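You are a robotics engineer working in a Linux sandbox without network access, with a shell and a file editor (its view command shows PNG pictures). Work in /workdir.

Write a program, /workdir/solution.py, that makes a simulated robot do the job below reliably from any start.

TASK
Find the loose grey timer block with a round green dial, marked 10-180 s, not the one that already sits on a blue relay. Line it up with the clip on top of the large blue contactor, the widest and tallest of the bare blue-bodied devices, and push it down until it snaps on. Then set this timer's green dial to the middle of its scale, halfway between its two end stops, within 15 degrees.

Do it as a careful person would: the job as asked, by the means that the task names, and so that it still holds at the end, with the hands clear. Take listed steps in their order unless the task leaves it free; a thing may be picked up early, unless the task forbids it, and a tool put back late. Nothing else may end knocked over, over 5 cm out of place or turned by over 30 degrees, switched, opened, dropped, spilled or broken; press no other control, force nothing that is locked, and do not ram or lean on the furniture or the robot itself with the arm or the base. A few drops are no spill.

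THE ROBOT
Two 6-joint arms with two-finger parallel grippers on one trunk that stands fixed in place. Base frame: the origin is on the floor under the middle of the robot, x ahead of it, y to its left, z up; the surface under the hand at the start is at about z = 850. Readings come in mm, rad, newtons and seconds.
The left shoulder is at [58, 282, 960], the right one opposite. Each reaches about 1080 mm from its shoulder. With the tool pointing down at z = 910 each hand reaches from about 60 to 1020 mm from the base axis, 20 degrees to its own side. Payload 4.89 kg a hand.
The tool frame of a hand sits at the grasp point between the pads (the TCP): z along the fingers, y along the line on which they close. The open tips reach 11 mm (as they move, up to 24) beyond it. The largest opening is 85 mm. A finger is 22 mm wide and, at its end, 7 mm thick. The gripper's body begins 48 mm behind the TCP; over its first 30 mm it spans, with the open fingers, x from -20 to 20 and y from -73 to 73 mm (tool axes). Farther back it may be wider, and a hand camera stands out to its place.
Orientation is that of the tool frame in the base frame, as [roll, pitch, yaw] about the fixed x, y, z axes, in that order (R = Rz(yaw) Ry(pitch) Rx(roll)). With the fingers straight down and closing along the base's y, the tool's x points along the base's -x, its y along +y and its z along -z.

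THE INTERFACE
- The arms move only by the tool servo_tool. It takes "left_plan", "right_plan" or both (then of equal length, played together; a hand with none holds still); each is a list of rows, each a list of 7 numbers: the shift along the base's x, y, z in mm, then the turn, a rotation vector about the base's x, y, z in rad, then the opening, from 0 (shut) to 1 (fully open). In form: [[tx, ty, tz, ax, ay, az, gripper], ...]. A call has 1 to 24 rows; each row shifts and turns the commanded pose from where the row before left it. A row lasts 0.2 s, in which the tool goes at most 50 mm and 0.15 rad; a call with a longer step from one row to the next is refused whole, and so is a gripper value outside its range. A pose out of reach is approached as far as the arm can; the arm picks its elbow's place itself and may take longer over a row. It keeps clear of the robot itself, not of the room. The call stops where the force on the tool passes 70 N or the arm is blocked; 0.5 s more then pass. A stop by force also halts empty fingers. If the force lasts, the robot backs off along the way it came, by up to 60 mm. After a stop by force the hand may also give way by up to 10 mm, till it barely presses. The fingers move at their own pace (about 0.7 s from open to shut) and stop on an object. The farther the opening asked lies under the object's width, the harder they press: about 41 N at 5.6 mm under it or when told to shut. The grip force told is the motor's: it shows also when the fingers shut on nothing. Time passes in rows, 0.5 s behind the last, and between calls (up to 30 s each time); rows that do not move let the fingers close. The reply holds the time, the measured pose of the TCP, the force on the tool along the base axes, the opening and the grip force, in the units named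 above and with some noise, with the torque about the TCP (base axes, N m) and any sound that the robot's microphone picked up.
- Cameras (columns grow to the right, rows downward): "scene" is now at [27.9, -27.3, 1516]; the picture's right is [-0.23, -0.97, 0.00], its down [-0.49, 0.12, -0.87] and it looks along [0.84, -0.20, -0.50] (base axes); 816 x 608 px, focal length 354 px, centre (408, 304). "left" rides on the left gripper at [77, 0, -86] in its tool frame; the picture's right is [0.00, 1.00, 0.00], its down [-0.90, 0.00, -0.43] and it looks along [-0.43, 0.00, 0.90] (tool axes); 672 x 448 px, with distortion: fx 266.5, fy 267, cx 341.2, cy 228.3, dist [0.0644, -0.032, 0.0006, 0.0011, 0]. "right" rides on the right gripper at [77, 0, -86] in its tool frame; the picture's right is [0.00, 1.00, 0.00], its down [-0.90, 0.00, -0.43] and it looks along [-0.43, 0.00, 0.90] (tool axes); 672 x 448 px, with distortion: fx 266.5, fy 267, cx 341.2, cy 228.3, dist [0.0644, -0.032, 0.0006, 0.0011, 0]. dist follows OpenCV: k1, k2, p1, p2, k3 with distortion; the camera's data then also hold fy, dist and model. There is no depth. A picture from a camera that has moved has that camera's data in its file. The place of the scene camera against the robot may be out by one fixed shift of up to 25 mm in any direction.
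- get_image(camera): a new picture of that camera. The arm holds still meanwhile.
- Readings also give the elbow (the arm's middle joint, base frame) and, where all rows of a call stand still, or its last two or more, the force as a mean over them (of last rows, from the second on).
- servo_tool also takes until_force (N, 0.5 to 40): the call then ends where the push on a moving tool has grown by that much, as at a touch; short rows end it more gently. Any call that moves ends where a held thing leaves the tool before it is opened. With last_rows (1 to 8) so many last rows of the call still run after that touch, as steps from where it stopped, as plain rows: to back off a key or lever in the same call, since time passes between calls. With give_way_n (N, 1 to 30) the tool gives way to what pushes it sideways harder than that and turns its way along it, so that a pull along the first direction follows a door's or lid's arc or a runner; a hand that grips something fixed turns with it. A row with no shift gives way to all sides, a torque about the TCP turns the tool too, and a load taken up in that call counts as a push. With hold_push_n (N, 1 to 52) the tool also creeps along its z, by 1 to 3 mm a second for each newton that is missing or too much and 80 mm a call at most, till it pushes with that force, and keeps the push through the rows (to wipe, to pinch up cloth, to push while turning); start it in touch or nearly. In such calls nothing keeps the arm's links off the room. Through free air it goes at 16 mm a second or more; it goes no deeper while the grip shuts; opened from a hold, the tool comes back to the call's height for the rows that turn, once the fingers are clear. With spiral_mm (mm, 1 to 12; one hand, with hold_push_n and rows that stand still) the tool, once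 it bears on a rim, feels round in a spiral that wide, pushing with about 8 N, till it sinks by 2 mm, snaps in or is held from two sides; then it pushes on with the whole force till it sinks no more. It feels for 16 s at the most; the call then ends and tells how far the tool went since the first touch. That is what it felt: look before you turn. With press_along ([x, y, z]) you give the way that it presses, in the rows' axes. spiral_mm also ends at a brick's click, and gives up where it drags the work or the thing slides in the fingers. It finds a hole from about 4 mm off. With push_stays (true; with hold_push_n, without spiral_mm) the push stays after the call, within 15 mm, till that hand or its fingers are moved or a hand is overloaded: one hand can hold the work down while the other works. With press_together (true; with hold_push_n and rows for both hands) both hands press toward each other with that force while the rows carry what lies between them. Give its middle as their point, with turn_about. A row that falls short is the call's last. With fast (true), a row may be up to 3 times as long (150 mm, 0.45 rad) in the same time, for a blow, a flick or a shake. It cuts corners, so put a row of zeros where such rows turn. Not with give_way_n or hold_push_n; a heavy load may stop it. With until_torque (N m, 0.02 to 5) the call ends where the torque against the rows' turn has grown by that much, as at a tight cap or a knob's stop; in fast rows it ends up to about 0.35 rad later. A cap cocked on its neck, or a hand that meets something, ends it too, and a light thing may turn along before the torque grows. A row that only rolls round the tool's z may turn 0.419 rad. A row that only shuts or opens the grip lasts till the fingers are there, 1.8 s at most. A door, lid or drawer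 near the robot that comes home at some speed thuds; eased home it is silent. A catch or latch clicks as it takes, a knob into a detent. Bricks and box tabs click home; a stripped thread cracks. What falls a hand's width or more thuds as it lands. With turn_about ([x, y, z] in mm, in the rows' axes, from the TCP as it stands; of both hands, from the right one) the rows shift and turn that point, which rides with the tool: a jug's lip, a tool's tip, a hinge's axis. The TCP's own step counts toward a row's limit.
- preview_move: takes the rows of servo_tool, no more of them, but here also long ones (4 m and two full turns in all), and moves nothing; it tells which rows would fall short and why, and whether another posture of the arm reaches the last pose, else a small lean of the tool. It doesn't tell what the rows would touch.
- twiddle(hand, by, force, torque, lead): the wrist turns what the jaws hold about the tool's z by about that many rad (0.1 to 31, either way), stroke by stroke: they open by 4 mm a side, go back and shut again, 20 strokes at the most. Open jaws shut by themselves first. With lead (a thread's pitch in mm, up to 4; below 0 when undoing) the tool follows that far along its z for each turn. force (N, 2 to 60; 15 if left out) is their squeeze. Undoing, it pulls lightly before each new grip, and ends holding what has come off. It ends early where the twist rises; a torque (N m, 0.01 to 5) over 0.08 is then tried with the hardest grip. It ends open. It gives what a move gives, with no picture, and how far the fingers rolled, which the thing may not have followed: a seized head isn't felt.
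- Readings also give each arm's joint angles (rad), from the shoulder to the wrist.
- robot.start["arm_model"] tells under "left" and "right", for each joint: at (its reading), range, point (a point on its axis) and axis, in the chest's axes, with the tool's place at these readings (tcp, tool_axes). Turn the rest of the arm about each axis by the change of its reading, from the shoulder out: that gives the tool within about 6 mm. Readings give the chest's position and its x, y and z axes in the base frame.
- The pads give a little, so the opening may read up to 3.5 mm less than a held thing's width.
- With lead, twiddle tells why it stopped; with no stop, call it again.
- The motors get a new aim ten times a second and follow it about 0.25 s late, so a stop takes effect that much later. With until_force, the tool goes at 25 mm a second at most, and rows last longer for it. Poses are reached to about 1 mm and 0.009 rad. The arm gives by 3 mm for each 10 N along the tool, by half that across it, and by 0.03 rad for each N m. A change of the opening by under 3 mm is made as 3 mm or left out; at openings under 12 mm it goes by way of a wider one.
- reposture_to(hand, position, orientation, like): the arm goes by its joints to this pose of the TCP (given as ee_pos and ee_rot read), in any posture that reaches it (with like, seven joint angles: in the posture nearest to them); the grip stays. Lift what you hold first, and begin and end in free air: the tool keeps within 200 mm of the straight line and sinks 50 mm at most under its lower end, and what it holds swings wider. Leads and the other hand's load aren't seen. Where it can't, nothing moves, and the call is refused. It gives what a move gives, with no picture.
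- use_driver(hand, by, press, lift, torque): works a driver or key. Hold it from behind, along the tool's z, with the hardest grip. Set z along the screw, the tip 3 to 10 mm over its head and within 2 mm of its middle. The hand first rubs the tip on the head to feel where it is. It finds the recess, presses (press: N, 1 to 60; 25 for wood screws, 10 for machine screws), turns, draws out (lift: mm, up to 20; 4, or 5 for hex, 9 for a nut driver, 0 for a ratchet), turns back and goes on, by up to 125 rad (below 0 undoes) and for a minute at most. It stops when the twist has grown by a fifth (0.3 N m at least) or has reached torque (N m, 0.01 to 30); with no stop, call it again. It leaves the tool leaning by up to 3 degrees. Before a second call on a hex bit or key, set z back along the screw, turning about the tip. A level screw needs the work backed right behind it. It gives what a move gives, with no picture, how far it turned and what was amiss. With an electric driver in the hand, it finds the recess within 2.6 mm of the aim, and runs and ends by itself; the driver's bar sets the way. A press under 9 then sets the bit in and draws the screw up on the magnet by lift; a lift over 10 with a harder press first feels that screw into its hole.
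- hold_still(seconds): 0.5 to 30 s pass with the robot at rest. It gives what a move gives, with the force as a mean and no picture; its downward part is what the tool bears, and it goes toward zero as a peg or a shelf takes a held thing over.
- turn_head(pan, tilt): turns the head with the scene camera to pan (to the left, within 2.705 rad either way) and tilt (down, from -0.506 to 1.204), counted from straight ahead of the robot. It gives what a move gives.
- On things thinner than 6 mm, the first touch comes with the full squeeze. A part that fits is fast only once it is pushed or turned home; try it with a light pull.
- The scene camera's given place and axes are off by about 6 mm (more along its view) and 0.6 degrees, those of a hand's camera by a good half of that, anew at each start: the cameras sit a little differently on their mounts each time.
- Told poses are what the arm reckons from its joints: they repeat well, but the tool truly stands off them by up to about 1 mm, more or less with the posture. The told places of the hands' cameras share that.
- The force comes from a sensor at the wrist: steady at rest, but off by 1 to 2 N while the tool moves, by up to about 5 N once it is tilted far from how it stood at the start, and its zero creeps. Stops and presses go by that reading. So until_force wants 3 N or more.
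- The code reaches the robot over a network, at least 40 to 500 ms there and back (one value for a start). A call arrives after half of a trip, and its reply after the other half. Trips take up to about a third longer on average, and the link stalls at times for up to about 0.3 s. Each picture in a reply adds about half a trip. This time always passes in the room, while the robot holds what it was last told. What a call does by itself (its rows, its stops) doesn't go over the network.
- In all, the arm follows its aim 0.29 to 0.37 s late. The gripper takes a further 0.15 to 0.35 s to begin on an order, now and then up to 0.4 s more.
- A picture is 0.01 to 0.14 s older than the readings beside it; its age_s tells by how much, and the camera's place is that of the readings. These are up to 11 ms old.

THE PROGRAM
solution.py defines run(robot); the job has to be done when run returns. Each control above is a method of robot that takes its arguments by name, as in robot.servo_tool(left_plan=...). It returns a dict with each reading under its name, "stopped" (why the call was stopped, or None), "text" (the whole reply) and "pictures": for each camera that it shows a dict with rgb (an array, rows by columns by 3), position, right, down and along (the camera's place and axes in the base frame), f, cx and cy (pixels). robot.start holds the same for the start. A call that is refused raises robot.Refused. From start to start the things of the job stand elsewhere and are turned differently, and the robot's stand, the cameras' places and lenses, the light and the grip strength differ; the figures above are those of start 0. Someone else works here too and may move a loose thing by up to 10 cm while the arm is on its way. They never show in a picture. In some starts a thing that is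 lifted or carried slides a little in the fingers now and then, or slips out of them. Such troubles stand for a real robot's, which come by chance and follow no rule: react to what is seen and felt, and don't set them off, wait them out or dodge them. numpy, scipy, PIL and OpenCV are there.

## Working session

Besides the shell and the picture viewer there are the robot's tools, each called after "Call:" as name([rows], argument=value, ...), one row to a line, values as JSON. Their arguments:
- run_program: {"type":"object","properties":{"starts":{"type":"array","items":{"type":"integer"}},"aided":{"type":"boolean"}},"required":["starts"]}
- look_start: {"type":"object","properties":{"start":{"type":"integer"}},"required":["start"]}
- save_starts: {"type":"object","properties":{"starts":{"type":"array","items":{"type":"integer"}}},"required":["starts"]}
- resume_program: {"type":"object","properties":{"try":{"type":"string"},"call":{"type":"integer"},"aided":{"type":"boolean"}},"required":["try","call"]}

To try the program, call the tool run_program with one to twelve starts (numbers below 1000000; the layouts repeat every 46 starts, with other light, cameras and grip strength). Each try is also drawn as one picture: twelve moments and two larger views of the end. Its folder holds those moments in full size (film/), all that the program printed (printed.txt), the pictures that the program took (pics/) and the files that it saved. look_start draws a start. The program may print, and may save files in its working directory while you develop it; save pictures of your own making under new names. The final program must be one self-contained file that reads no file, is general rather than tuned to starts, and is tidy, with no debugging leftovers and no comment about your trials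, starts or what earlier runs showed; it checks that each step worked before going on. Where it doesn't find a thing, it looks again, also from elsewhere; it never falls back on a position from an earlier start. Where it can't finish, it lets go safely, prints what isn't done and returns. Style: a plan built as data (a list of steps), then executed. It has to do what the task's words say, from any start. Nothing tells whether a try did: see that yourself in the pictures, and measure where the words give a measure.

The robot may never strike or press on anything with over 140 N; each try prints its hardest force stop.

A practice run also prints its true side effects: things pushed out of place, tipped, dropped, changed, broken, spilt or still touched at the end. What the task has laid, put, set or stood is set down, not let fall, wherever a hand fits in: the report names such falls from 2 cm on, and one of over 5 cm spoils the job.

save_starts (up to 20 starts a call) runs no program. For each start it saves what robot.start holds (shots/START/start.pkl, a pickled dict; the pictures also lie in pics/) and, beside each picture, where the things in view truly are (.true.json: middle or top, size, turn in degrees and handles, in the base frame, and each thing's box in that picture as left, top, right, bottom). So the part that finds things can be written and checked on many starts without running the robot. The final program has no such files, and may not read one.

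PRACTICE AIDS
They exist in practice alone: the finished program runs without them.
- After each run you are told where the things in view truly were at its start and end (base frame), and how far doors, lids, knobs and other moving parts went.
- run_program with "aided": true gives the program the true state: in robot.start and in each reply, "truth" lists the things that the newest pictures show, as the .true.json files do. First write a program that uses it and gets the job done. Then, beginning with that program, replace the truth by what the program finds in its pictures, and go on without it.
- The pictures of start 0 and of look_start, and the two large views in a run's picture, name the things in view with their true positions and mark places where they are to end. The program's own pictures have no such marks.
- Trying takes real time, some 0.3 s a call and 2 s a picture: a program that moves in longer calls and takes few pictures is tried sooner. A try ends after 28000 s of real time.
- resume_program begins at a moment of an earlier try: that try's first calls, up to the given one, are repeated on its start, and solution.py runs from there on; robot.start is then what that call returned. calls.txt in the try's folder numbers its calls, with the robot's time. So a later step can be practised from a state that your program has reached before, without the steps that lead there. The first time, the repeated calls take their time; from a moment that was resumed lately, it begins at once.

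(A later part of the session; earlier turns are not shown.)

```bash
cd /workdir && cat src/a_head.py src/e_job.py
```

```text
"""Snap the loose timer block onto the large contactor and set its dial to mid-scale.

Lengths are in mm and angles in rad, in the robot's base frame.  A hand's pose is
[x, y, z, heading, tilt]: the jaws close level, across the heading, the camera is on
the side of the heading, and the fingers lean from straight down toward it by the tilt.
A part's pose is [x, y, z, yaw, pitch], taken at the middle of its underside.
"""
import math
from collections import namedtuple
from functools import cached_property, lru_cache
from itertools import groupby, islice, permutations, product
from math import cos, pi, radians, sin

import cv2
import numpy as np
from scipy.optimize import least_squares
from scipy.spatial.transform import Rotation

UP = np.array([0.0, 0.0, 1.0])
BENCH = 850.0


# ------------------------------------------------------------------ geometry

def level(angle):
    return np.array([cos(angle), sin(angle), 0.0])


def wrap(angle, period=2 * pi):
    return (angle + period / 2) % period - period / 2


def spin(axis, angle=1.0):
    return cv2.Rodrigues(np.asarray(axis, float) * angle)[0]


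def pose_of(place, heading, tilt=0.0):
    return np.array([*place, heading, tilt], float)


def moved(pose, shift):
    return pose + np.array([*shift, 0, 0])


def swung(pose, centre, angle):
    """The pose turned about the plumb line through `centre`."""
    return pose_of(centre + spin(UP, angle) @ (pose[:3] - centre), pose[3] + angle, pose[4])


def shifted(pose, before, after):
    """The pose, kept in place against a part that has gone from `before` to `after`."""
    return moved(swung(pose, before[:3], after[3] - before[3]), (after - before)[:3])


def placed(points, pose, axis=0 * UP):
    """A part's points, taken from its own axes into the base frame; it pitches about `axis`."""
    return points @ (spin(axis, pose[4]) @ spin(UP, pose[3])).T + pose[:3]


def tool_axes(pose):
    """The tool's x, y and z as columns."""
    c, s, ct, st = cos(pose[3]), sin(pose[3]), cos(pose[4]), sin(pose[4])
    return np.array([[c * ct, s, c * st], [s * ct, -c, s * st], [st, 0, -ct]])


# ----------------------------------------------------------------- the parts

def paint(cell, patches):
    """Sample points (x, y, z, lightness, greenness) of patches that are laid one over
    another.  A patch is (x, y, z, radius or (half width, half depth), lightness, greenness)."""
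    x, y = (grid.ravel() for grid in np.meshgrid(*[np.arange(-60 + cell / 2, 60, cell)] * 2))
    points = np.column_stack([x, y, np.full((len(x), 3), np.nan)])
    for cx, cy, z, size, light, green in patches:
        if np.isscalar(size):
            inside = np.hypot(x - cx, y - cy) <= size
        else:
            inside = (abs(x - cx) <= size[0]) & (abs(y - cy) <= size[1])
        points[inside, 2:] = z, light, green
    return points[np.isfinite(points[:, 2])]


# size: outer box; spot: colour, height, inner and outer radius of a telling patch on top;
# screws: x, y, z and radius of the dark ring round each head; face: the top's looks;
# near_twin: the turn after which the top looks nearly the same; mark: the likeness that it takes to pass.
Part = namedtuple("Part", "name size spot screws face near_twin mark", defaults=[pi, 0.5])

TIMER_SCREWS = [(x, y, 48.2, 3.05) for x in (-16.4, 16.4) for y in (-15.5, 15.5)]
TIMER = Part("timer", (43, 52, 57.5), ("pale_green", 57.5, 11, 22), np.array(TIMER_SCREWS), paint(1.25, [
    (0, 0, 49.5, (21, 21), 0.3, 0.03),
    *[(x, y, z, r, 0.1, 0.0) for x, y, z, r in TIMER_SCREWS],
    *[(x, y, z, 0.7 * r, 0.5, 0.0) for x, y, z, r in TIMER_SCREWS],
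    (0, 0, 57.5, 17.5, 0.9, 0.3)]), pi / 2)

CONTACTOR_SCREWS = ([(x, y, 86.3, 3.8) for x in (-19.6, -5.1, 9.4) for y in (-25.4, 25.4)]
                    + [(22.9, y, 86.3, 2.9) for y in (-20.5, 20.5)])
CONTACTOR = Part("contactor", (56, 85, 92), ("green", 91, 2, 8), np.array(CONTACTOR_SCREWS), paint(1.5, [
    (0, 0, 89, (27.5, 18.7), 0.0, -0.2),
    *[(-5, y, 87, (22.3, 6.9), 1.2, 0.0) for y in (-25.4, 25.4)],
    *[(22.5, y, 87, (4.6, 4.9), 1.2, 0.0) for y in (-21, 21)],
    *[(x, y, z, r, 0.6, 0.0) for x, y, z, r in CONTACTOR_SCREWS],
    *[(0, y, 90, (10.5, 1.5), 0.5, -0.1) for y in (-10.6, 10.6)],
    (0, 0, 91, (9, 4), 0.75, 0.35)]))

# A fallen timer, with the bench round it: lying, counted from its blue foot with the dial
# toward +x and the release catch hidden or on top, or standing on its dial.
FLANK = [(12, 0, 38, (38, 29), 1.2, 0.0), (0, 0, 41, (14, 18), 0.0, -0.05),
         (24, 0, 43, (10, 22), 0.95, 0.03), (38.5, 0, 38, (4.5, 16), 1.1, 0.25)]
CATCH = [(12, 0, 38, (38, 29), 1.2, 0.0), (-1, 0, 41, (15, 19), 0.0, -0.05), (38.5, 0, 38, (4.5, 14), 1.1, 0.18),
         (24, 0, 46, (10, 22), 0.95, 0.03), (-5, 0, 44, (11, 4.5), 1.1, 0.03), (6, 0, 48, (1.5, 10), 1.0, 0.03)]
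LYING = [Part("timer", (86, 50, 50), ("blue", 41, 5, 28), None, paint(1.5, patches)) for patches in (FLANK, CATCH)]
UPENDED = Part("timer", (43, 52, 57.5), ("blue", 57, 4, 28), None, paint(1.5, [
    (0, 0, 45, 44, 1.2, 0.0), (0, 0, 57, (21, 22), 0.7, 0.0),
    (0, 0, 57, (19.5, 17.5), 0.0, -0.05), (0, 0, 57, (10, 5), -0.3, 0.0)]), mark=0.62)
FALLEN = [*LYING, UPENDED]

# The index mark on the timer's top tells its two ends apart.
INDEX = paint(0.25, [(0, 19.6, 49.5, (3.5, 1.0), 1, 0), (0, 19.6, 49.5, (0.8, 1.0), 0, 0)])

# The print on the dial, upright; halfway between the stops it is turned by MID_SCALE.
MID_SCALE = radians(-19)
LEGEND = paint(0.5, [(0, 0, 57.5, 14.6, 1, 0)] + [(x, y, 57.5, size, 0, 0) for x, y, size in [
    (-0.3, 2.9, (4.6, 1.4)), (-0.5, -1.5, (6.3, 1.2)),
    (10.6, -4.3, (2.1, 1.5)), (-0.3, 11.8, (2.1, 1.5)), (-11.6, -3.8, (3.3, 1.5))]])


# ----------------------------------------------------------------- the steps

SURVEY = [[(770, -110), (770, 10)], [(690, -50), (690, 70)], [(830, -200), (830, -80)], [(790, 90), (790, 190)]]


# How the timer sits in the jaws: its place in the tool's axes, its yaw counted from the
# hand's heading, and the hand's tilt at which it is level.
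Hold = namedtuple("Hold", "place yaw tilt")


class Job:
    """The steps of the job and what is known so far."""

    def __init__(self, robot):
        self.hands = [Hand(robot, "right"), Hand(robot, "left")]
        self.hand = self.hands[0]
        self.poses = {}                 # of the two parts, by name
        self.nudged = np.zeros(5)
        self.surveys = 0
        self.false_leads = []
        self.move = None
        self.held = None
        self.handled = False
        self.seated = False

    # ---- looking

    def standing(self):
        return [(part, self.poses[part.name]) for part in (TIMER, CONTACTOR)]

    def use(self, hand):
        """Work with this hand from now on; the other one waits out of the way."""
        self.hand = hand
        for other in self.hands:
            if other is not hand:
                other.park()

    def view(self, part, roll, tilt, distance, slant):
        """A picture of the part's top from as near to the wished view as can be."""
        hand = self.hand
        top = self.poses[part.name][:3] + part.size[2] * UP
        pose = best_view(hand, top, roll, radians(tilt), distance, radians(slant), self.standing())
        if pose is None:
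            raise Setback(f"no free view of the {part.name}")
        hand.opening = 85
        hand.fly(pose)
        return hand.look()

    def update(self, part, shot, half=120):
        """Measure a part that stands about where it was.  How far it lies from there, or None."""
        seen = sight(shot, part, self.foot(part), half)
        return seen and self.note(seen)

    def foot(self, part):
        height = self.hand.eye.bench + SEAT * (self.seated and part is TIMER)
        return np.array([*self.poses[part.name][:2], height])

    def note(self, seen):
        part, before = seen.part, self.poses[seen.part.name]
        pose = seen.at_height(self.foot(part)[2])
        pose[3] = before[3] + wrap(pose[3] - before[3], pi if part is TIMER else 2 * pi)
        self.poses[part.name] = pose
        return np.hypot(*(pose - before)[:2]) + 40 * abs(pose - before)[3]

    def stray(self, looks, shots, foot, half, contactor):
        """The look and pose of a timer that may have fallen out of the jaws, so lies in or by the lane."""
        def allowed(place):
            return abs(place[1] - self.hand.home[1]) < STRAY and gap(place[None], CONTACTOR, contactor) > 12

        return best_fit(shots, looks, foot, half, allowed, self.false_leads)

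    def doubt(self, part):
        """A close look does not bear out the survey: the next one is taken from elsewhere."""
        self.surveys += 1
        self.false_leads.append(self.poses[part.name][:2])
        return Setback(f"the {part.name} does not show from close by")

    def roll(self, inward=0):
        """An angle of the last joint this many degrees short of its nearer limit."""
        return math.copysign(ROLL_LIMIT - radians(inward), self.hand.posture(self.hand.aim)[1])

    def calibrate(self):
        """Learn how the working hand's camera sits, from several views of the two parts."""
        eye = self.hand.eye
        groups = {part.name: [] for part in (TIMER, CONTACTOR)}
        views = [(CONTACTOR, self.roll(5), 45, 170, 30), (CONTACTOR, self.roll(45), 35, 215, 25),
                 (TIMER, self.roll(75), 25, 175, 15), (TIMER, self.roll(5), 55, 165, 25),
                 (TIMER, self.roll(5), 25, 150, 0)]
        for wanted, *view in views:
            shot = self.view(wanted, *view)
            for part, pose in self.standing():
                near = np.linalg.norm(shot.place - pose[:3] - part.size[2] * UP) < 240
                seen = (near or part is wanted) and sight(shot, part, self.foot(part), 120)
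                if not seen or len(seen.numbers) < 0.8 * len(part.screws):
                    continue
                group = groups[part.name]
                if group and np.hypot(*(seen.pose - group[0].pose)[:2]) > 18:
                    group.clear()
                group.append(seen.like(group[0]) if group and part is TIMER else seen)
                self.note(seen)
        rarer = min((TIMER, CONTACTOR), key=lambda part: len(groups[part.name]))
        if not groups[rarer.name] or sum(map(len, groups.values())) < 4:
            raise self.doubt(rarer)
        if not eye.calibrate(list(groups.values())):
            raise Setback("the close views do not agree")
        for group in groups.values():
            self.note(group[-1])

    # ---- steps

    def find(self):
        """The timer that stands on the bench itself, and the tallest bare contactor."""
        self.use(self.hands[0])
        hand = self.hand
        contactor = timer = None
        for _ in SURVEY:
            stations = SURVEY[self.surveys % len(SURVEY)]
            shots = []
            for station in stations:
                hand.opening = 85
                hand.fly(hand.raised(pose_of([*station, BENCH + 260], radians(-15), radians(35))))
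                shots.append(hand.look())
            middle = np.array([*np.mean(stations, axis=0) + [130, 0], hand.eye.bench])
            contactor = contactor or best_fit(shots, [CONTACTOR], middle, 300)
            if not timer and not self.handled:
                timer = best_fit(shots, [TIMER], middle, 300, false_leads=self.false_leads)
            elif not timer and contactor:
                timer = self.stray([TIMER, *FALLEN], shots, middle, 300, contactor[1])
            if contactor and timer:
                self.poses = {part.name: pose for part, pose in (contactor, timer)}
                for arm in self.hands:
                    if not self.handled:
                        arm.home = np.array([*self.poses["timer"][:2], BENCH])
                return
            self.surveys += 1
        raise Setback("the timer or the contactor is not in sight")

    def stand_up(self):
        """A timer that has slipped out of the jaws may have fallen over."""
        if not self.handled:
            return
        for _ in range(5):
            shots = [self.view(TIMER, self.roll(inward), 25, 170, slant) for inward, slant in ((5, 0), (75, 20))]
            if any(self.update(TIMER, shot, 70) is not None for shot in shots):
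                fallen = TIMER, self.poses["timer"]
            else:
                fallen = self.stray(FALLEN, shots, self.foot(TIMER), 70, self.poses["contactor"])
            if fallen is None:
                raise self.doubt(TIMER)
            look, pose = fallen
            pose[2] = self.hand.eye.bench
            for arm in self.hands:
                arm.glimpse = pose[:3] + 12 * lies(look) * level(pose[3]), shots
            if look is TIMER:
                return
            scene = self.hands, look, pose, self.poses["contactor"]
            self.put_right(tipping(*scene) or next(layings(*scene), None))
        raise Setback("the timer will not stand")

    def put_right(self, move):
        """Take a timer that lies or stands amiss, and set it down as the move says."""
        debug('fallen', move and (move.arm.side, move.take[:3], np.degrees(move.take[3:]), move.leave[:3], np.degrees(move.leave[3:])))
        if move is None:
            raise Setback("the hand has no room at the timer")
        self.use(move.arm)
        hand = self.hand
        lift = lift_for(move, self.poses["contactor"])
        hand.opening = 72
        hand.fly(moved(move.take, 75 * UP))
        hand.reach_down(move.take)
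        hand.jaws(0)
        self.handled = True
        debug('fallen grip', hand.width)
        if hand.width < 30:
            raise Setback("the timer is not in the jaws")
        hand.move(moved(hand.aim, lift * UP), step=10)
        hand.move(moved(move.leave, lift * UP), step=15)
        hand.move(moved(move.leave, 25 * UP), step=10)
        self.let_go(72)
        self.poses["timer"] = pose_of([*move.leave[:2], hand.eye.bench], 0)

    def measure(self):
        """Both parts' exact poses, and which end of the timer bears the index mark."""
        if not self.hand.eye.calibrated:
            self.calibrate()
        for inward in (5, 40, 75):
            shot = self.view(TIMER, self.roll(inward), 25, 150, 0)
            if self.update(TIMER, shot) is not None:
                self.poses["timer"], clearness = index_side(shot, self.poses["timer"])
                if clearness > 0.12:
                    break
        else:
            raise self.doubt(TIMER)
        if self.update(CONTACTOR, self.view(CONTACTOR, self.roll(5), 45, 180, 30)) is None:
            raise self.doubt(CONTACTOR)

    def arrange(self):
        """Turn the timer, or if need be the contactor, until one arm can do the carry."""
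        for _ in range(8):
            timer, contactor = self.poses["timer"], self.poses["contactor"]
            move = self.move = next_move(self.hands, timer, contactor, self.nudged)
            if move is None:
                if not placings(self.hands, contactor):
                    raise Setback("the contactor is out of reach")
                self.put_right(next(layings(self.hands, TIMER, timer, contactor), None))
                self.measure()
                continue
            self.use(move.arm)
            if not self.hand.eye.calibrated:
                self.hand.fly(self.hand.raised(move.take))
                self.calibrate()
            elif move.kind == "timer":
                self.turn_timer(move)
            elif move.kind == "contactor":
                self.slide_contactor(move)
            else:
                return
        raise Setback("the parts will not come into reach")

    def take_timer(self, move):
        """Close the jaws on the timer, after a last look from just above it."""
        hand = self.hand
        quarter = pi / 2 * round((move.take[3] - self.poses["timer"][3]) / (pi / 2))
        for _ in range(3):
            timer = self.poses["timer"]
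            grasp = hand.wound(grasp_pose(timer, timer[3] + quarter, move.take[4]))
            if not hand.reachable(grasp, 4):
                raise Setback("the timer has been moved")
            hand.opening = width_across(timer, grasp[3]) + 12
            hand.fly(moved(grasp, (BENCH + 100 + corner(grasp[4])[1] - grasp[2]) * UP))
            off = self.update(TIMER, hand.look())
            if off is None or off > 15:
                raise Setback("the timer has been moved")
            if off < 6:
                break
        timer = self.poses["timer"]
        grasp = hand.wound(grasp_pose(timer, timer[3] + quarter, move.take[4]))
        hand.move(pose_of([*grasp[:2], hand.aim[2]], *grasp[3:]))
        hand.reach_down(grasp)
        hand.jaws(0)
        self.handled = True
        self.hold(timer)
        if abs(hand.width - width_across(timer, grasp[3])) > 3:
            raise Setback("the timer is not square in the jaws")

    def hold(self, timer):
        hand = self.hand
        now = hand.pose()
        self.held = Hold(hand.axes.T @ (timer[:3] - hand.place), timer[3] - now[3], now[4] - timer[4])

    def held_pose(self):
        """Where the held timer should be, going by the last measurement."""
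        hand = self.hand
        return pose_of(hand.place + hand.axes @ self.held.place, hand.pose()[3] + self.held.yaw)

    def check_grip(self):
        if self.hand.width < 38:
            self.held = None
            raise Setback("the timer has slipped out of the jaws")

    def see_held(self, shot):
        """Measure how the timer sits in the jaws now.  Gives its pitch."""
        self.check_grip()
        timer = sight_held(shot, self.held_pose(), self.hand.axes[:, 1])
        if timer is None:
            raise Setback("the timer has slid in the jaws")
        self.hold(timer)
        return timer[4]

    def let_go(self, opening):
        """Set what is held down on what is under it, open and rise."""
        hand = self.hand
        hand.feel(pose_of([*hand.aim[:2], hand.eye.bench + 15], *hand.aim[3:]), step=2.5)
        if self.held is not None:
            self.poses["timer"], self.held = self.held_pose(), None
        hand.jaws(min(85, opening))
        hand.move(moved(hand.aim, 45 * UP), step=15)

    def turn_timer(self, move):
        hand = self.hand
        self.take_timer(move)
        hand.move(moved(hand.aim, 4 * UP))
        hand.trace(hand.arc(self.poses["timer"][:3], move.leave[3] - move.take[3]))
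        self.check_grip()
        self.let_go(hand.width + 12)
        if self.update(TIMER, hand.look()) is None:
            raise Setback("the timer does not show after its turn")

    def slide_contactor(self, move):
        hand = self.hand
        planned = self.poses["contactor"]
        hand.opening = 85
        hand.fly(moved(move.take, 25 * UP))
        off = self.update(CONTACTOR, hand.look())
        if off is None or off > 8:
            raise Setback("the contactor has been moved")
        start = self.poses["contactor"]
        take, leave = (shifted(pose, planned, start) for pose in (move.take, move.leave))
        hand.move(moved(take, 25 * UP))
        hand.reach_down(take)
        hand.jaws(0)
        if hand.width < 50:
            raise Setback("the contactor is not in the jaws")
        self.poses["contactor"] = shifted(start, take, leave)
        self.nudged += self.poses["contactor"] - start
        hand.move(leave, step=4, turn=0.03)
        hand.jaws(85)
        hand.move(moved(hand.aim, 25 * UP))
        if self.update(CONTACTOR, self.view(CONTACTOR, self.roll(5), 45, 180, 30)) is None:
            raise Setback("the contactor does not show after its turn")

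    def pick_up(self):
        """Lift the timer till it will pass over the contactor, however it has come to sit in the jaws."""
        hand = self.hand
        self.take_timer(self.move)
        hand.move(moved(hand.aim, (SEAT + HOVER) * UP), step=10)
        pitch = self.see_held(hand.look())
        low = hand.eye.bench + SEAT + HOVER - self.held_pose()[2] + 25 * abs(sin(pitch))
        if low > 3:
            hand.move(moved(hand.aim, low * UP), step=10)

    def line_up(self):
        """Look at the held timer and the contactor together: the hand's pose that seats it."""
        hand = self.hand
        settled = False
        for _ in range(6):
            seated = self.seating()
            if not (can_seat(hand, seated, 3) and hand.direct(hand.aim, look_pose(seated))):
                raise Setback("the clip is out of this grasp's reach")
            if settled:
                return seated
            hand.move(look_pose(seated), step=25)
            shot = hand.look()
            pitch = self.see_held(shot)
            off = self.update(CONTACTOR, shot)
            if off is None:
                raise Setback("the contactor is not where it was")
            settled = off < 12 and abs(pitch) < radians(5)
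        raise Setback("the parts do not stay in place")

    def seating(self):
        """The hand's pose that has the held timer level on the contactor's clip."""
        contactor, planned = self.poses["contactor"], self.move.leave[3]
        pose = pose_of([0, 0, 0], planned + wrap(contactor[3] - self.held.yaw - planned, pi), self.held.tilt)
        return moved(pose, contactor[:3] + SEAT * UP - tool_axes(pose) @ self.held.place)

    def push_home(self, seated, force):
        """Push the timer straight down; where it lands on the clip's rim, feel round for the way in.
        True if it is heard to snap, or holds to a light pull."""
        hand = self.hand
        hand.snapped = False
        free = hand.rest()
        self.check_grip()
        if not hand.feel(moved(seated, -8 * UP), step=1.5) and not hand.snapped:
            return False
        debug('touch', hand.place - seated[:3], hand.force - free, hand.snapped)
        if not hand.snapped:
            hand.press(force, spiral_mm=3)
            debug('spiral', hand.place - seated[:3], hand.force - free, hand.snapped)
        if not hand.snapped and force > 20:
            hand.press(force)
            debug('push', hand.place - seated[:3], hand.force - free, hand.snapped)
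        hand.ease(free)
        if hand.snapped:
            return True
        home = hand.aim
        hand.move(moved(home, 5 * UP), step=2)
        fast = (free - hand.rest())[2] > 2.5
        debug('pull', hand.force - free)
        if fast:
            hand.move(home, step=2)
        return fast

    def snap_on(self):
        hand = self.hand
        for force in (15, 15, 25, 35, 46):
            seated = self.line_up()
            hand.move(moved(seated, HOVER * UP), step=25)
            if not hand.feel(moved(seated, 9 * UP), step=5, force=8):
                hand.trim()
                if self.push_home(seated, force):
                    self.seated = True
                    self.poses["timer"], self.held = self.held_pose(), None
                    hand.jaws(hand.width + 12)
                    hand.move(moved(hand.aim, 20 * UP), step=10)
                    return
            hand.move(moved(seated, HOVER * UP), step=15)
        raise Setback("the timer does not snap on")

    def dial_error(self):
        """How far the dial has yet to be turned, from a fresh picture."""
        hand = self.hand
        for view in (None, (self.roll(5), 35, 150, 10), (self.roll(40), 45, 170, 25)):
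            shot = self.view(TIMER, *view) if view else hand.look()
            if self.update(TIMER, shot) is not None:
                turn, score = read_dial(shot, self.poses["timer"])
                debug('dial', np.degrees(turn), score, np.degrees(self.poses["timer"][3]))
                if score > 0.4:
                    return turn
        raise Setback("the dial cannot be read")

    def set_dial(self):
        """Turn the dial in strokes, pressing down so that the contactor stays put."""
        higher = 0
        for _ in range(20):
            turn = self.dial_error()
            if abs(turn) <= radians(4):
                return
            dial = self.poses["timer"][:3] + 49.5 * UP
            for hand in sorted(self.hands, key=lambda hand: hand is not self.hand):
                stroke = dial_stroke(hand, dial, turn, hand.aim[3])
                if stroke:
                    break
            else:
                raise Setback("the dial is out of reach")
            self.use(hand)
            tilt, start, end = stroke
            hand.opening = 48
            hand.fly(moved(dial_pose(dial, start, tilt), 20 * UP))
            off = self.update(TIMER, hand.look(), 40)
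            if off is None or off > 10:
                continue
            dial = self.poses["timer"][:3] + (49.5 + higher) * UP
            grip = dial_pose(dial, start, tilt)
            hand.move(moved(grip, 10 * UP))
            hand.trim()
            if hand.feel(grip, step=2):
                hand.move(moved(hand.aim, 1.5 * UP))
            hand.jaws(0)
            debug('grip', hand.width, hand.place - grip[:3], np.degrees(stroke))
            if 30 < hand.width < 39:
                hand.move(moved(hand.aim, -14 * UP), step=3)
                hand.follow(hand.arc(dial, end - start))
                debug('turned', hand.place - swung(grip, dial, end - start)[:3], hand.force, _R.last[hand.side + '_ft_torque'][2])
                hand.move(moved(hand.aim, 14 * UP), step=5)
            else:
                higher += math.copysign(1.5, hand.width - 34)
            hand.jaws(48)
            hand.move(moved(hand.aim, 20 * UP), step=10)
        raise Setback("the dial does not reach mid-scale")

    def withdraw(self):
        for hand in self.hands:
            hand.move(hand.raised(hand.aim))

    def make_safe(self):
        """After a setback: put down what is held, open, and get clear."""
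        hand = self.hand
        hand.rest()
        if hand.opening == 0 and hand.width > 30:
            if self.held is not None and self.held_pose()[2] > hand.eye.bench + 30:
                if math.dist(hand.aim[:2], self.move.take[:2]) > 25:
                    hand.move(hand.raised(hand.aim), step=15)
                    hand.move(hand.raised(self.move.take), step=25)
                hand.move(moved(self.move.take, 60 * UP), step=15)
            self.let_go(hand.width + 12)
        self.held = None
        hand.jaws(max(hand.opening, 60))
        hand.move(hand.raised(hand.aim))


# Each step: what it does, how, and the step to go back to if it does not work out.
Step = namedtuple("Step", "text action back_to")
PLAN = [
    Step("find the timer and the contactor", Job.find, Job.find),
    Step("stand the timer up if it has fallen", Job.stand_up, Job.find),
    Step("measure both from close by", Job.measure, Job.find),
    Step("bring them within one arm's reach", Job.arrange, Job.find),
    Step("pick up the timer", Job.pick_up, Job.find),
    Step("snap it onto the contactor", Job.snap_on, Job.find),
    Step("set the dial to mid-scale", Job.set_dial, Job.set_dial),
    Step("take the hands away", Job.withdraw, Job.withdraw),
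]
SETBACKS = 8


def run(robot):
    job = Job(robot)
    actions = [step.action for step in PLAN]
    index = setbacks = 0
    while index < len(PLAN):
        step = PLAN[index]
        try:
            step.action(job)
            debug('done', step.text)
            index += 1
        except (Setback, robot.Refused) as trouble:
            print(f"Could not {step.text}: {trouble}.")
            setbacks += 1
            try:
                job.make_safe()
            except (Setback, robot.Refused) as more:
                print(f"Could not get clear: {more}.")
            if setbacks > SETBACKS:
                print("Not done: " + "; ".join(step.text for step in PLAN[index:]) + ".")
                return
            index = actions.index(step.back_to)
    print("The timer is on the contactor and its dial is at mid-scale.")
```

```bash
cd /workdir && cat src/b_vision.py src/d_hand.py src/z_dev.py
```

```text
# -------------------------------------------------------------------- vision

class Shot:
    """One picture of a hand camera; `eye` holds the correction of that camera's mount."""

    def __init__(self, picture, eye):
        log = self.log = np.log(picture["rgb"].astype(np.float32) + 20)
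        self.light = log.mean(axis=2)
        green = cv2.GaussianBlur(log[..., 1] - np.maximum(log[..., 0], log[..., 2]), (0, 0), 0.8)
        self.green = (green - np.median(green)).clip(-0.07, 0.3)
        glare = cv2.morphologyEx(np.float32(picture["rgb"][..., 1] > 245), cv2.MORPH_CLOSE, np.ones((3, 3)))
        self.pale_green = np.maximum(self.green, cv2.GaussianBlur(0.27 * glare - 0.07, (0, 0), 0.8))
        blue = cv2.GaussianBlur(log[..., 2] - log[..., 0], (0, 0), 2.5)
        self.blue = 0.2 * (blue - np.median(blue)).clip(0.1, 0.5)
        self.axes = np.array([picture["right"], picture["down"], picture["along"]], float)
        self.place = np.array(picture["position"], float)
        self.focal = np.array([picture["f"], picture.get("fy", picture["f"])])
        self.middle = np.array([picture["cx"], picture["cy"]])
        self.dist = picture.get("dist", [0] * 5)
        self.eye = eye

    @cached_property
    def bare(self):
        """Where the bare bench shows: wide, even and of the commonest light colour."""
        log = cv2.GaussianBlur(self.log, (0, 0), 1.8)
        light = log.mean(axis=2)
        tint, bright = log - light[..., None], light > np.median(light)
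        edges = cv2.morphologyEx(light, cv2.MORPH_GRADIENT, np.ones((5, 5)))
        mask = ((abs(tint - np.median(tint[bright], axis=0)).max(axis=2) < 0.08)
                & (abs(light - np.median(light[bright]) + 0.15) < 0.4) & (edges < 2.6 * np.median(edges[bright])))
        mask = cv2.morphologyEx(cv2.medianBlur(np.uint8(mask), 5), cv2.MORPH_OPEN, np.ones((9, 9)))
        _, labels, stats, _ = cv2.connectedComponentsWithStats(mask)
        return np.float32(mask & (stats[labels, cv2.CC_STAT_AREA] > 20000))

    def project(self, points, fix=None):
        fix = self.eye.fix if fix is None else fix
        q = ((points - self.place) @ self.axes.T - fix[:3]) @ spin(fix[3:]).T
        depth = np.maximum(q[..., 2], 1e-3)
        x, y = q[..., 0] / depth, q[..., 1] / depth
        k1, k2, p1, p2, k3 = self.dist
        r2 = np.minimum(x * x + y * y, 2.5)
        k = 1 + r2 * (k1 + r2 * (k2 + r2 * k3))
        bent = [x * k + 2 * p1 * x * y + p2 * (r2 + 2 * x * x),
                y * k + 2 * p2 * x * y + p1 * (r2 + 2 * y * y)]
        return np.stack(bent, axis=-1) * self.focal + self.middle

    def sample(self, layers, points):
        """The layers' values where a 2-d array of points falls in the picture."""
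        pixels = np.clip(self.project(points), -9, 9999).astype(np.float32)
        return [cv2.remap(layer, pixels, None, cv2.INTER_CUBIC, borderValue=float(layer.mean()))
                for layer in layers]

    def top_view(self, layer, centre, half, cell):
        """A level square round `centre`, seen from straight above; rows run along y."""
        steps = np.arange(-round(half / cell), round(half / cell) + 1) * cell
        x, y = np.meshgrid(steps, steps)
        return self.sample([layer], centre + np.dstack([x, y, 0 * x]))[0]

    def likeness(self, face, poses, axis=0 * UP):
        """For each pose, the correlation of the picture with a painted face standing so."""
        points = np.array([placed(face[:, :3], pose, axis) for pose in poses])
        light, green = self.sample([self.light, self.pale_green if face is TIMER.face else self.green], points)
        seen = np.hstack([centred(light), 5 * centred(green)])
        painted = np.hstack([centred(face[:, 3]), 5 * centred(face[:, 4])])
        return seen @ painted / (np.linalg.norm(seen, axis=1) * np.linalg.norm(painted) + 1e-6)


def centred(values):
    return values - values.mean(axis=-1, keepdims=True)


def spots(shots, part, foot, half):
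    """Where the part would stand for each patch of its colour and size, clearest first."""
    colour, height, inner, outer = part.spot
    cell = 1.5
    view = np.min([shot.top_view(getattr(shot, colour), foot + height * UP, half + 2 * outer, cell)
                   for shot in shots], axis=0)
    wide, too_wide = (cv2.morphologyEx(view, cv2.MORPH_OPEN, cv2.getStructuringElement(
        cv2.MORPH_ELLIPSE, (2 * round(radius / cell) + 1,) * 2)) for radius in (inner, outer))
    score = cv2.GaussianBlur(wide - too_wide, (0, 0), (3 + inner / 2) / cell)
    rows, cols = np.nonzero((score == cv2.dilate(score, np.ones((13, 13)))) & (score > 0.02))
    shifts = cell * np.column_stack([cols, rows]) - cell * (len(view) // 2)
    order = [i for i in np.argsort(-score[rows, cols]) if abs(shifts[i]).max() <= half]
    return [foot + [*shifts[i], 0] for i in order[:30]]


def match_face(shots, part, foot):
    """Climb from `foot` to the pose where the part's face fits the pictures best."""
    def best_of(poses):
        scores = np.mean([shot.likeness(part.face, poses) for shot in shots], axis=0)
        return scores.max(), poses[scores.argmax()]

    asides = (0, -11, 11) if part.screws is None else (0,)      # the catch splits a fallen timer's blue in two
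    score, pose = best_of([pose_of(foot + aside * level(yaw + pi / 2), yaw)
                           for yaw, aside in product(np.radians(np.arange(0, 360, 10)), asides)])
    sight = np.mean([shot.place for shot in shots], axis=0) - foot - part.size[2] * UP
    steps = np.array([[1, 0, 0, 0, 0], [0, 1, 0, 0, 0], [0, 0, 0, 0.04, 0],
                      [*(2.5 * sight / np.linalg.norm(sight)), 0, 0]])
    for size in (2, 1, 0.5):
        for _ in range(14):
            before = score
            score, pose = best_of([pose, *(pose + size * steps), *(pose - size * steps)])
            if score <= before:
                break
    return score, pose


def best_fit(shots, looks, foot, half, allowed=lambda place: True, false_leads=()):
    """Which of these looks fits best on the bench within `half` of `foot`, and its pose.
    A place counts for less each time that it has proved a false lead."""
    fits = []
    for part in looks:
        for spot in filter(allowed, spots(shots, part, foot, half)):
            score, pose = match_face(shots, part, spot)
            height = abs(pose[2] - foot[2])
            if score > part.mark and height < 16 and allowed(pose[:3]):
                tried = sum(math.dist(pose[:2], lead) < 25 for lead in false_leads)
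                fits.append((score - part.mark - height / 100 - 0.15 * tried, part, pose))
    return max(fits, key=lambda fit: fit[0])[1:] if fits else None


def band(cell, inner, outer, reach):
    """A soft-edged ring that sums to one, in a square of half width `reach`."""
    steps = np.arange(-int(reach / cell), int(reach / cell) + 1) * cell
    r = np.hypot(*np.meshgrid(steps, steps))
    ring = np.clip((r - inner) / cell + 0.5, 0, 1) * np.clip((outer - r) / cell + 0.5, 0, 1)
    return (ring / ring.sum()).astype(np.float32)


def ring_scores(light, cell, radius):
    """How much each place looks like a dark ring with light inside and outside of it."""
    inside, dark, outside = (band(cell, a * radius, b * radius, 1.35 * radius)
                             for a, b in ((0.4, 0.72), (0.72, 1), (1, 1.35)))
    return cv2.filter2D(light, -1, 0.3 * inside - dark + 0.7 * outside)


def summit(before, at, after):
    return 0.5 * (before - after) / min(before - 2 * at + after, -1e-9)


def find_screws(shot, part, foot, patterns, within):
    """Lay these patterns of the part's screws over the picture, `within` so far of `foot`.
    Gives the best pattern's number, and the numbers and pixels of the screws that show."""
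    cell, near = 0.25, 5
    slack = round(within / cell)
    centre = foot + part.screws[0, 2] * UP
    light = shot.top_view(shot.light, centre, abs(np.array(patterns)).max() + within + 6, cell)
    rings = {radius: ring_scores(light, cell, radius) for radius in set(part.screws[:, 3])}
    rings = [rings[radius] for radius in part.screws[:, 3]]
    loose = [np.sqrt(cv2.dilate(ring, np.ones((3, 3))).clip(0)) for ring in rings]
    mid = len(light) // 2

    def around(layer, i, j, reach):
        return layer[j - reach:j + reach + 1, i - reach:i + reach + 1]

    def lay(which):
        cells = np.rint(patterns[which] / cell).astype(int) + mid
        total = sum(around(layer, *ij, slack) for layer, ij in zip(loose, cells)) / len(cells)
        return total.max(), which, cells + np.unravel_index(total.argmax(), total.shape)[::-1] - slack

    score, which, cells = max(map(lay, range(len(patterns))), key=lambda fit: fit[0])
    numbers, points = [], []
    for number, (i, j) in enumerate(cells):
        patch = around(rings[number], i, j, near)
        v, u = np.unravel_index(patch.argmax(), patch.shape)
        if 0 < min(u, v) and max(u, v) < 2 * near and patch[v, u] > max(0.04, 0.3 * score ** 2):
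            offset = [i + u + summit(*patch[v, u - 1:u + 2]), j + v + summit(*patch[v - 1:v + 2, u])]
            numbers.append(number)
            points.append(centre + [*(np.array(offset) - near - mid) * cell, 0])
    return which, numbers, shot.project(np.reshape(points, (-1, 3)))


class Sighting(namedtuple("Sighting", "shot part numbers pixels pose")):
    """The screws of a part in one picture, and the pose that they give."""

    def misses(self, pose, fix=None):
        """How far, in pixels, the screws lie from where this pose would put them.  Blur
        spreads the pattern a little, so its middle counts for more than its size."""
        points = placed(self.part.screws[self.numbers, :3], pose)
        miss = self.shot.project(points, fix) - self.pixels
        return np.r_[2 * miss.mean(axis=0), 0.4 * (miss - miss.mean(axis=0)).ravel()]

    def doubt(self):
        """The pattern's misfit, plus something for each screw that does not show."""
        return abs(self.misses(self.pose)[2:]).mean() + 0.25 * (1 - len(self.numbers) / len(self.part.screws))

    def like(self, other):
        """A timer's screws look the same after a half turn: number them as `other` does."""
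        if abs(wrap(self.pose[3] - other.pose[3])) < pi / 2:
            return self
        return self._replace(numbers=[3 - number for number in self.numbers], pose=self.pose + [0, 0, 0, pi, 0])

    def at_height(self, z):
        """The part's pose, given the height of its underside."""
        fit = least_squares(lambda q: self.misses([*q[:2], z, q[2], 0]), self.pose[[0, 1, 3]])
        return pose_of([*fit.x[:2], z], fit.x[2])


def fit_screws(shot, part, pose):
    """The sighting whose yaw is within an eighth of a turn of this pose's, if its screws show."""
    pose = pose.copy()
    for turns, scales in ((np.arange(-45, 45, 1.5), np.arange(0.91, 1.1, 0.03)), ([-1, 0, 1], [1])):
        ways = list(product(pose[3] + np.radians(turns), scales))
        patterns = [scale * part.screws[:, :2] @ spin(UP, yaw)[:2, :2].T for yaw, scale in ways]
        which, numbers, pixels = find_screws(shot, part, pose[:3], patterns, 3)
        pose[3] = ways[which][0]
        if len(numbers) < 0.75 * len(part.screws):
            return None
        seen = Sighting(shot, part, numbers, pixels, pose)
        pose[:4] = least_squares(lambda q: seen.misses([*q, 0]), pose[:4]).x
    return seen


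def sight(shot, part, foot, half):
    """The part within `half` of `foot`, if the picture shows it well enough to measure."""
    fits = [match_face([shot], part, spot) for spot in spots([shot], part, foot, half)]
    for score, pose in sorted(fits, key=lambda fit: -fit[0]):
        if score > 0.4 and abs(pose[2] - foot[2]) < 20:
            ways = [fit_screws(shot, part, pose + [0, 0, 0, turn, 0]) for turn in (0, part.near_twin)]
            seen = min(filter(None, ways), key=Sighting.doubt, default=None)
            if seen and seen.doubt() < 0.1 and abs(seen.pose[2] - foot[2]) < 12:
                return seen
    return None


def sight_held(shot, expected, axis):
    """The pose of the timer in the jaws, if it shows.  It may have slid from where it is
    expected, and pitched about `axis`, the line between the pads."""
    def screws_at(pose):
        return placed(TIMER.screws[:, :3], pose, axis)

    def misses(pose, numbers, pixels):
        aside = (pose - expected)[:3] @ axis
        return np.r_[(shot.project(screws_at(pose)[numbers]) - pixels).ravel() / 0.3,
                     aside / 2, (pose[3] - expected[3]) / 0.02, math.asinh(pose[4] / 0.02)]

    fits = []
    for down in (0, 7, 14, 21, -7):
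        foot = expected[:3] - down * UP
        sight_line = foot + TIMER.screws[0, 2] * UP - shot.place
        patterns = []
        for pitch, scale in product(np.radians(range(-24, 25, 2)), (0.97, 1, 1.03)):
            rays = centred(screws_at(pose_of(foot, expected[3], pitch)).T).T + sight_line
            patterns.append(scale * centred((rays[:, :2] * sight_line[2] / rays[:, 2:]).T).T)
        _, numbers, pixels = find_screws(shot, TIMER, foot, patterns, 10)
        if len(numbers) >= 3:
            fit = least_squares(misses, pose_of(foot, expected[3]), x_scale=[1, 1, 1, 0.02, 0.02],
                                args=(numbers, pixels))
            fits.append((fit.cost + 8 * (4 - len(numbers)), Sighting(shot, TIMER, numbers, pixels, fit.x)))
    cost, seen = min(fits, key=lambda fit: fit[0], default=(np.inf, None))
    debug('held cost', cost, len(fits), seen and seen.pose[2] - expected[2], seen and math.degrees(seen.pose[4]))
    if cost > 25 or read_dial(shot, seen.pose, axis)[1] < 0.27:
        return None
    slid = abs(seen.pose[4]) > radians(1.5) or abs(seen.pose[2] - expected[2]) > 2.5
    return seen.pose if slid else seen.at_height(expected[2])


class Eye:
    """What is known of one hand camera: the error of its mount, and the bench's height."""

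    def __init__(self):
        self.fix = np.zeros(6)
        self.bench = BENCH
        self.calibrated = False

    def calibrate(self, groups):
        """Make the sightings agree; each group shows one part at rest from several sides."""
        def misses(q):
            poses = [[x, y, q[6], yaw, 0] for x, y, yaw in q[7:].reshape(-1, 3)]
            return np.concatenate(
                [seen.misses(pose, q[:6]) / 0.5 for group, pose in zip(groups, poses) for seen in group]
                + [q[:3] / 4, q[3:6] / 0.006, [(q[6] - BENCH) / 2]])

        first = np.r_[self.fix, self.bench, np.ravel([group[0].pose[[0, 1, 3]] for group in groups])]
        fit = least_squares(misses, first, loss="soft_l1", x_scale="jac")
        self.error = np.sqrt(np.mean(fit.fun[:-7] ** 2))
        if self.error < 1:
            self.fix, self.bench, self.calibrated = fit.x[:6], fit.x[6], True
        return self.calibrated


def index_side(shot, pose):
    """The timer's pose with its index mark at +y, and how clear that choice is."""
    turns = [pose, pose + [0, 0, 0, pi, 0]]
    line = INDEX[:, 3] == 0
    light, = shot.sample([shot.light], np.array([placed(INDEX[:, :3], turn) for turn in turns]))
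    left, right = (light[:, ~line & (side * INDEX[:, 0] > 0)].mean(axis=1) for side in (-1, 1))
    depth = np.minimum(left, right) - light[:, line].mean(axis=1)
    return turns[depth.argmax()], abs(depth[0] - depth[1])


def read_dial(shot, pose, axis=0 * UP):
    """How far the dial has yet to be turned (counter-clockwise from above), and how well
    its print was recognised."""
    turns = np.radians(np.arange(-180, 180, 2))
    scores = np.max([shot.likeness(LEGEND, [pose + [dx, dy, 0, MID_SCALE - turn, 0] for turn in turns], axis)
                     for dx, dy in product((-0.8, 0, 0.8), repeat=2)], axis=0)
    return turns[scores.argmax()], scores.max()


# -------------------------------------------------------------------- motion

class Setback(Exception):
    """A step did not work out; the plan says where to go on from."""


class Hand(Arm):
    """One arm with its gripper and camera.  `aim` is the pose it was last told."""

    TRAVEL = BENCH + 195        # the TCP's height between jobs: over all that stands on the bench

    def __init__(self, robot, side):
        super().__init__(side)
        self.robot = robot
        self.eye = Eye()
        self.opening = 85
        self.snapped = False
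        self.aim = pose_of([0, 0, 0], pi)
        self.read(robot.start)
        self.resync()

    def read(self, reply):
        self.place = np.array(reply[f"{self.side}_ee_pos"], float)
        self.axes = Rotation.from_euler("xyz", reply[f"{self.side}_ee_rot"]).as_matrix()
        self.force = np.array(reply[f"{self.side}_ft_force"], float)
        self.width = reply[f"{self.side}_width"]
        self.snapped |= any(line.startswith("heard") and "snap" in line for line in reply["text"].splitlines())

    def pose(self):
        """The measured pose."""
        heading = self.aim[3] + wrap(math.atan2(self.axes[0, 1], -self.axes[1, 1]) - self.aim[3])
        return pose_of(self.place, heading, math.atan2(self.axes[:, 2] @ level(heading), -self.axes[2, 2]))

    def resync(self):
        self.aim, self.aim_axes = self.pose(), self.axes

    def follow(self, poses, **options):
        """Go through the poses, a row each.  Gives the reason if the robot stopped on the way."""
        for first in range(0, len(poses), 24):
            rows = []
            for pose in poses[first:first + 24]:
                turn = Rotation.from_matrix(tool_axes(pose) @ self.aim_axes.T).as_rotvec()
                turn /= max(1, np.linalg.norm(turn) / 0.145)
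                rows.append([float(value) for value in (*(pose - self.aim)[:3], *turn, self.opening / 85)])
                self.aim, self.aim_axes = pose.copy(), spin(turn) @ self.aim_axes
            reply = self.robot.servo_tool(**{f"{self.side}_plan": rows}, **options)
            self.read(reply)
            if reply["stopped"]:
                self.resync()
                if "blocked" in reply["stopped"]:
                    self.bumps.append(self.posture(self.aim)[2][0])
                return reply["stopped"]
        return None

    def line(self, goal, step, turn=0.13):
        way = goal - self.aim
        count = math.ceil(max(1, np.linalg.norm(way[:3]) / step, math.hypot(*way[3:]) / turn))
        return [self.aim + way * (i + 1) / count for i in range(count)]

    def arc(self, centre, angle):
        return [swung(self.aim, centre, part) for part in np.linspace(0, angle, 2 + int(abs(angle) / 0.1))[1:]]

    def trace(self, poses):
        stopped = self.follow(poses)
        if stopped:
            raise Setback(stopped)

    def move(self, goal, step=40, turn=0.13):
        self.trace(self.line(goal, step, turn))

    def feel(self, goal, step=3, force=4):
        """Move until something is touched.  True if so."""
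        return bool(self.follow(self.line(goal, step), until_force=force))

    def press(self, force, **options):
        """Push straight down with this force."""
        self.follow([self.aim] * 6, hold_push_n=force, press_along=[0, 0, -1], **options)

    def ease(self, free):
        """Back off upward until the force reads about as it did in free air."""
        for _ in range(12):
            push = (self.rest() - free)[2]
            if push < 2:
                break
            self.follow([moved(self.aim, max(1, 0.4 * push) * UP)])
        self.resync()

    def reach_down(self, goal):
        """Lower the open fingers; if they meet something, they keep a wider berth from then on."""
        if self.feel(goal, step=5, force=6):
            debug('met', self.place - goal[:3], self.force)
            self.berth += 3
            raise Setback("something is in the way of the fingers")

    def trim(self):
        """Take out what the measured place is short of the aim."""
        goal, self.aim = self.aim, pose_of(self.place, *self.aim[3:])
        self.move(goal)

    def rest(self):
        """The force on the tool, as a mean at rest."""
        self.follow([self.aim] * 3)
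        return self.force

    def jaws(self, opening):
        self.opening = opening
        self.follow([self.aim])

    def raised(self, pose):
        """The pose at travel height, drawn toward the shoulder as far as reach needs."""
        pose = moved(pose, max(0, self.TRAVEL - pose[2]) * UP)
        inward = (self.shoulder - pose[:3]) * [1, 1, 0]
        while self.posture(pose)[0] < 8 and np.linalg.norm(inward) > 0:
            pose = moved(pose, 4 * inward / np.linalg.norm(inward))
        return pose

    def upright_at(self, place, heading):
        """Fingers straight down, as near to this heading as keeps the wrist well off its limit."""
        pose = pose_of(place, heading)
        roll = self.posture(pose)[1]
        return pose_of(place, heading + roll - np.clip(roll, -2.4, 2.4))

    def fly(self, goal):
        """Go to a pose by way of travel height, unwinding the wrist near the body if need be."""
        goal = self.wound(goal)
        stations = [self.raised(self.aim), self.raised(goal), goal]
        if not self.direct(*stations[:2]):
            hub = [680, -150 * self.sign, self.TRAVEL + 45]
            stations[1:1] = [self.upright_at(hub, pose[3]) for pose in (self.aim, goal)]
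        for station in stations:
            if abs(station - self.aim).max() > 0.01:
                self.move(station)

    def park(self):
        place = [470, -400 * self.sign, BENCH + 300]
        if np.linalg.norm(self.aim[:3] - place) > 5:
            self.move(self.raised(self.aim))
            self.move(self.upright_at(place, self.aim[3]))

    def look(self):
        return Shot(self.robot.get_image(camera=self.side)["pictures"][self.side], self.eye)




# ---------------- DEV ONLY
import pickle, time
np.set_printoptions(precision=1, suppress=True, linewidth=200)
_log = None; _R = None
def debug(*a):
    _log.write(f"[{_R.t:.0f}s c{_R.n}] " + ' '.join(f'{x:.2f}' if isinstance(x, float) else str(x) for x in a) + '\n'); _log.flush()
class _Spy:
    def __init__(s, robot): s.r = robot; s.start = robot.start; s.Refused = robot.Refused; s.t = 0; s.n = 0; s.truth = {}; s.last = robot.start; s.said = ''
    def servo_tool(s, **k):
        r = s.r.servo_tool(**k); s.t = r['t']; s.n += 1; s.last = r
        if r['stopped'] and 'as was asked' not in r['stopped']: debug('STOP', r['stopped'][:90], np.array(r[_J.hand.side+'_ee_pos']))
        for l in r['text'].split('\n'):
            if l.startswith('heard'): debug(l)
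        return r
    def get_image(s, camera):
        r = s.r.get_image(camera=camera); s.n += 1
        T = {}
        for t in r.get('truth') or []: T.setdefault(t['name'], t)
        s.truth.update(T)
        pickle.dump({'pic': r['pictures'][camera], 'truth': r.get('truth'), 'last': {k: v for k, v in s.last.items() if k not in ('pictures', 'truth')}, 'fix': _J.hand.eye.fix, 'bench': _J.hand.eye.bench}, open(f'p{s.n:03d}.pkl', 'wb'))
        o = ''
        for n in ('pneumatic timer', 'large contactor'):
            if n in T: o += f" {n[:5]} {T[n]['centre']} y{T[n]['yaw']} t{T[n]['tilt']}"
        for n in ('10-180 s delay dial', 'timer release catch'):
            if n in T: o += f" {n[-5:]} {T[n]['now']}"
        if o and o != s.said: debug('  truth' + o.replace('.0', '')); s.said = o
        return r
_J = None
def _wrapm(name, after):
    f = getattr(Job, name)
    def g(self, *a, **k):
        r = f(self, *a, **k); after(self, a, r); return r
    setattr(Job, name, g)
_P = lambda p: f'{p[:3]} y{math.degrees(wrap(p[3])):.1f}'
_wrapm('update', lambda j, a, r: debug(' see', a[0].name, 'NONE' if r is None else _P(j.poses[a[0].name]) + f' off {r:.1f}'))
_wrapm('calibrate', lambda j, a, r: debug(' calib', j.hand.side, j.hand.eye.error, j.hand.eye.fix[:3], np.degrees(j.hand.eye.fix[3:]), j.hand.eye.bench))
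_wrapm('take_timer', lambda j, a, r: debug(' took', j.hand.width, j.held.place))
_wrapm('line_up', lambda j, a, r: debug(' held', j.held.place, math.degrees(wrap(j.held.yaw)), _P(j.held_pose()), 'tilt %.1f>%.1f' % (math.degrees(j.hand.pose()[4]), math.degrees(r[4]))))
_nm = next_move
def next_move(*a):
    m = _nm(*a); debug(' plan', m and f'{m.kind} {m.arm.side} tilt {math.degrees(m.take[4]):.0f} {math.degrees(m.take[3]):.0f}>{math.degrees(m.leave[3]):.0f}'); return m
_run = run; _init = Job.__init__; _print = print
def print(*a): _print(*a); debug('PRINT', *a)
def _i(self, robot):
    global _J; _J = self; _init(self, robot)
Job.__init__ = _i
def run(robot):
    global _log, _R
    _log = open('log.txt', 'w'); _R = _Spy(robot); _run(_R)
```

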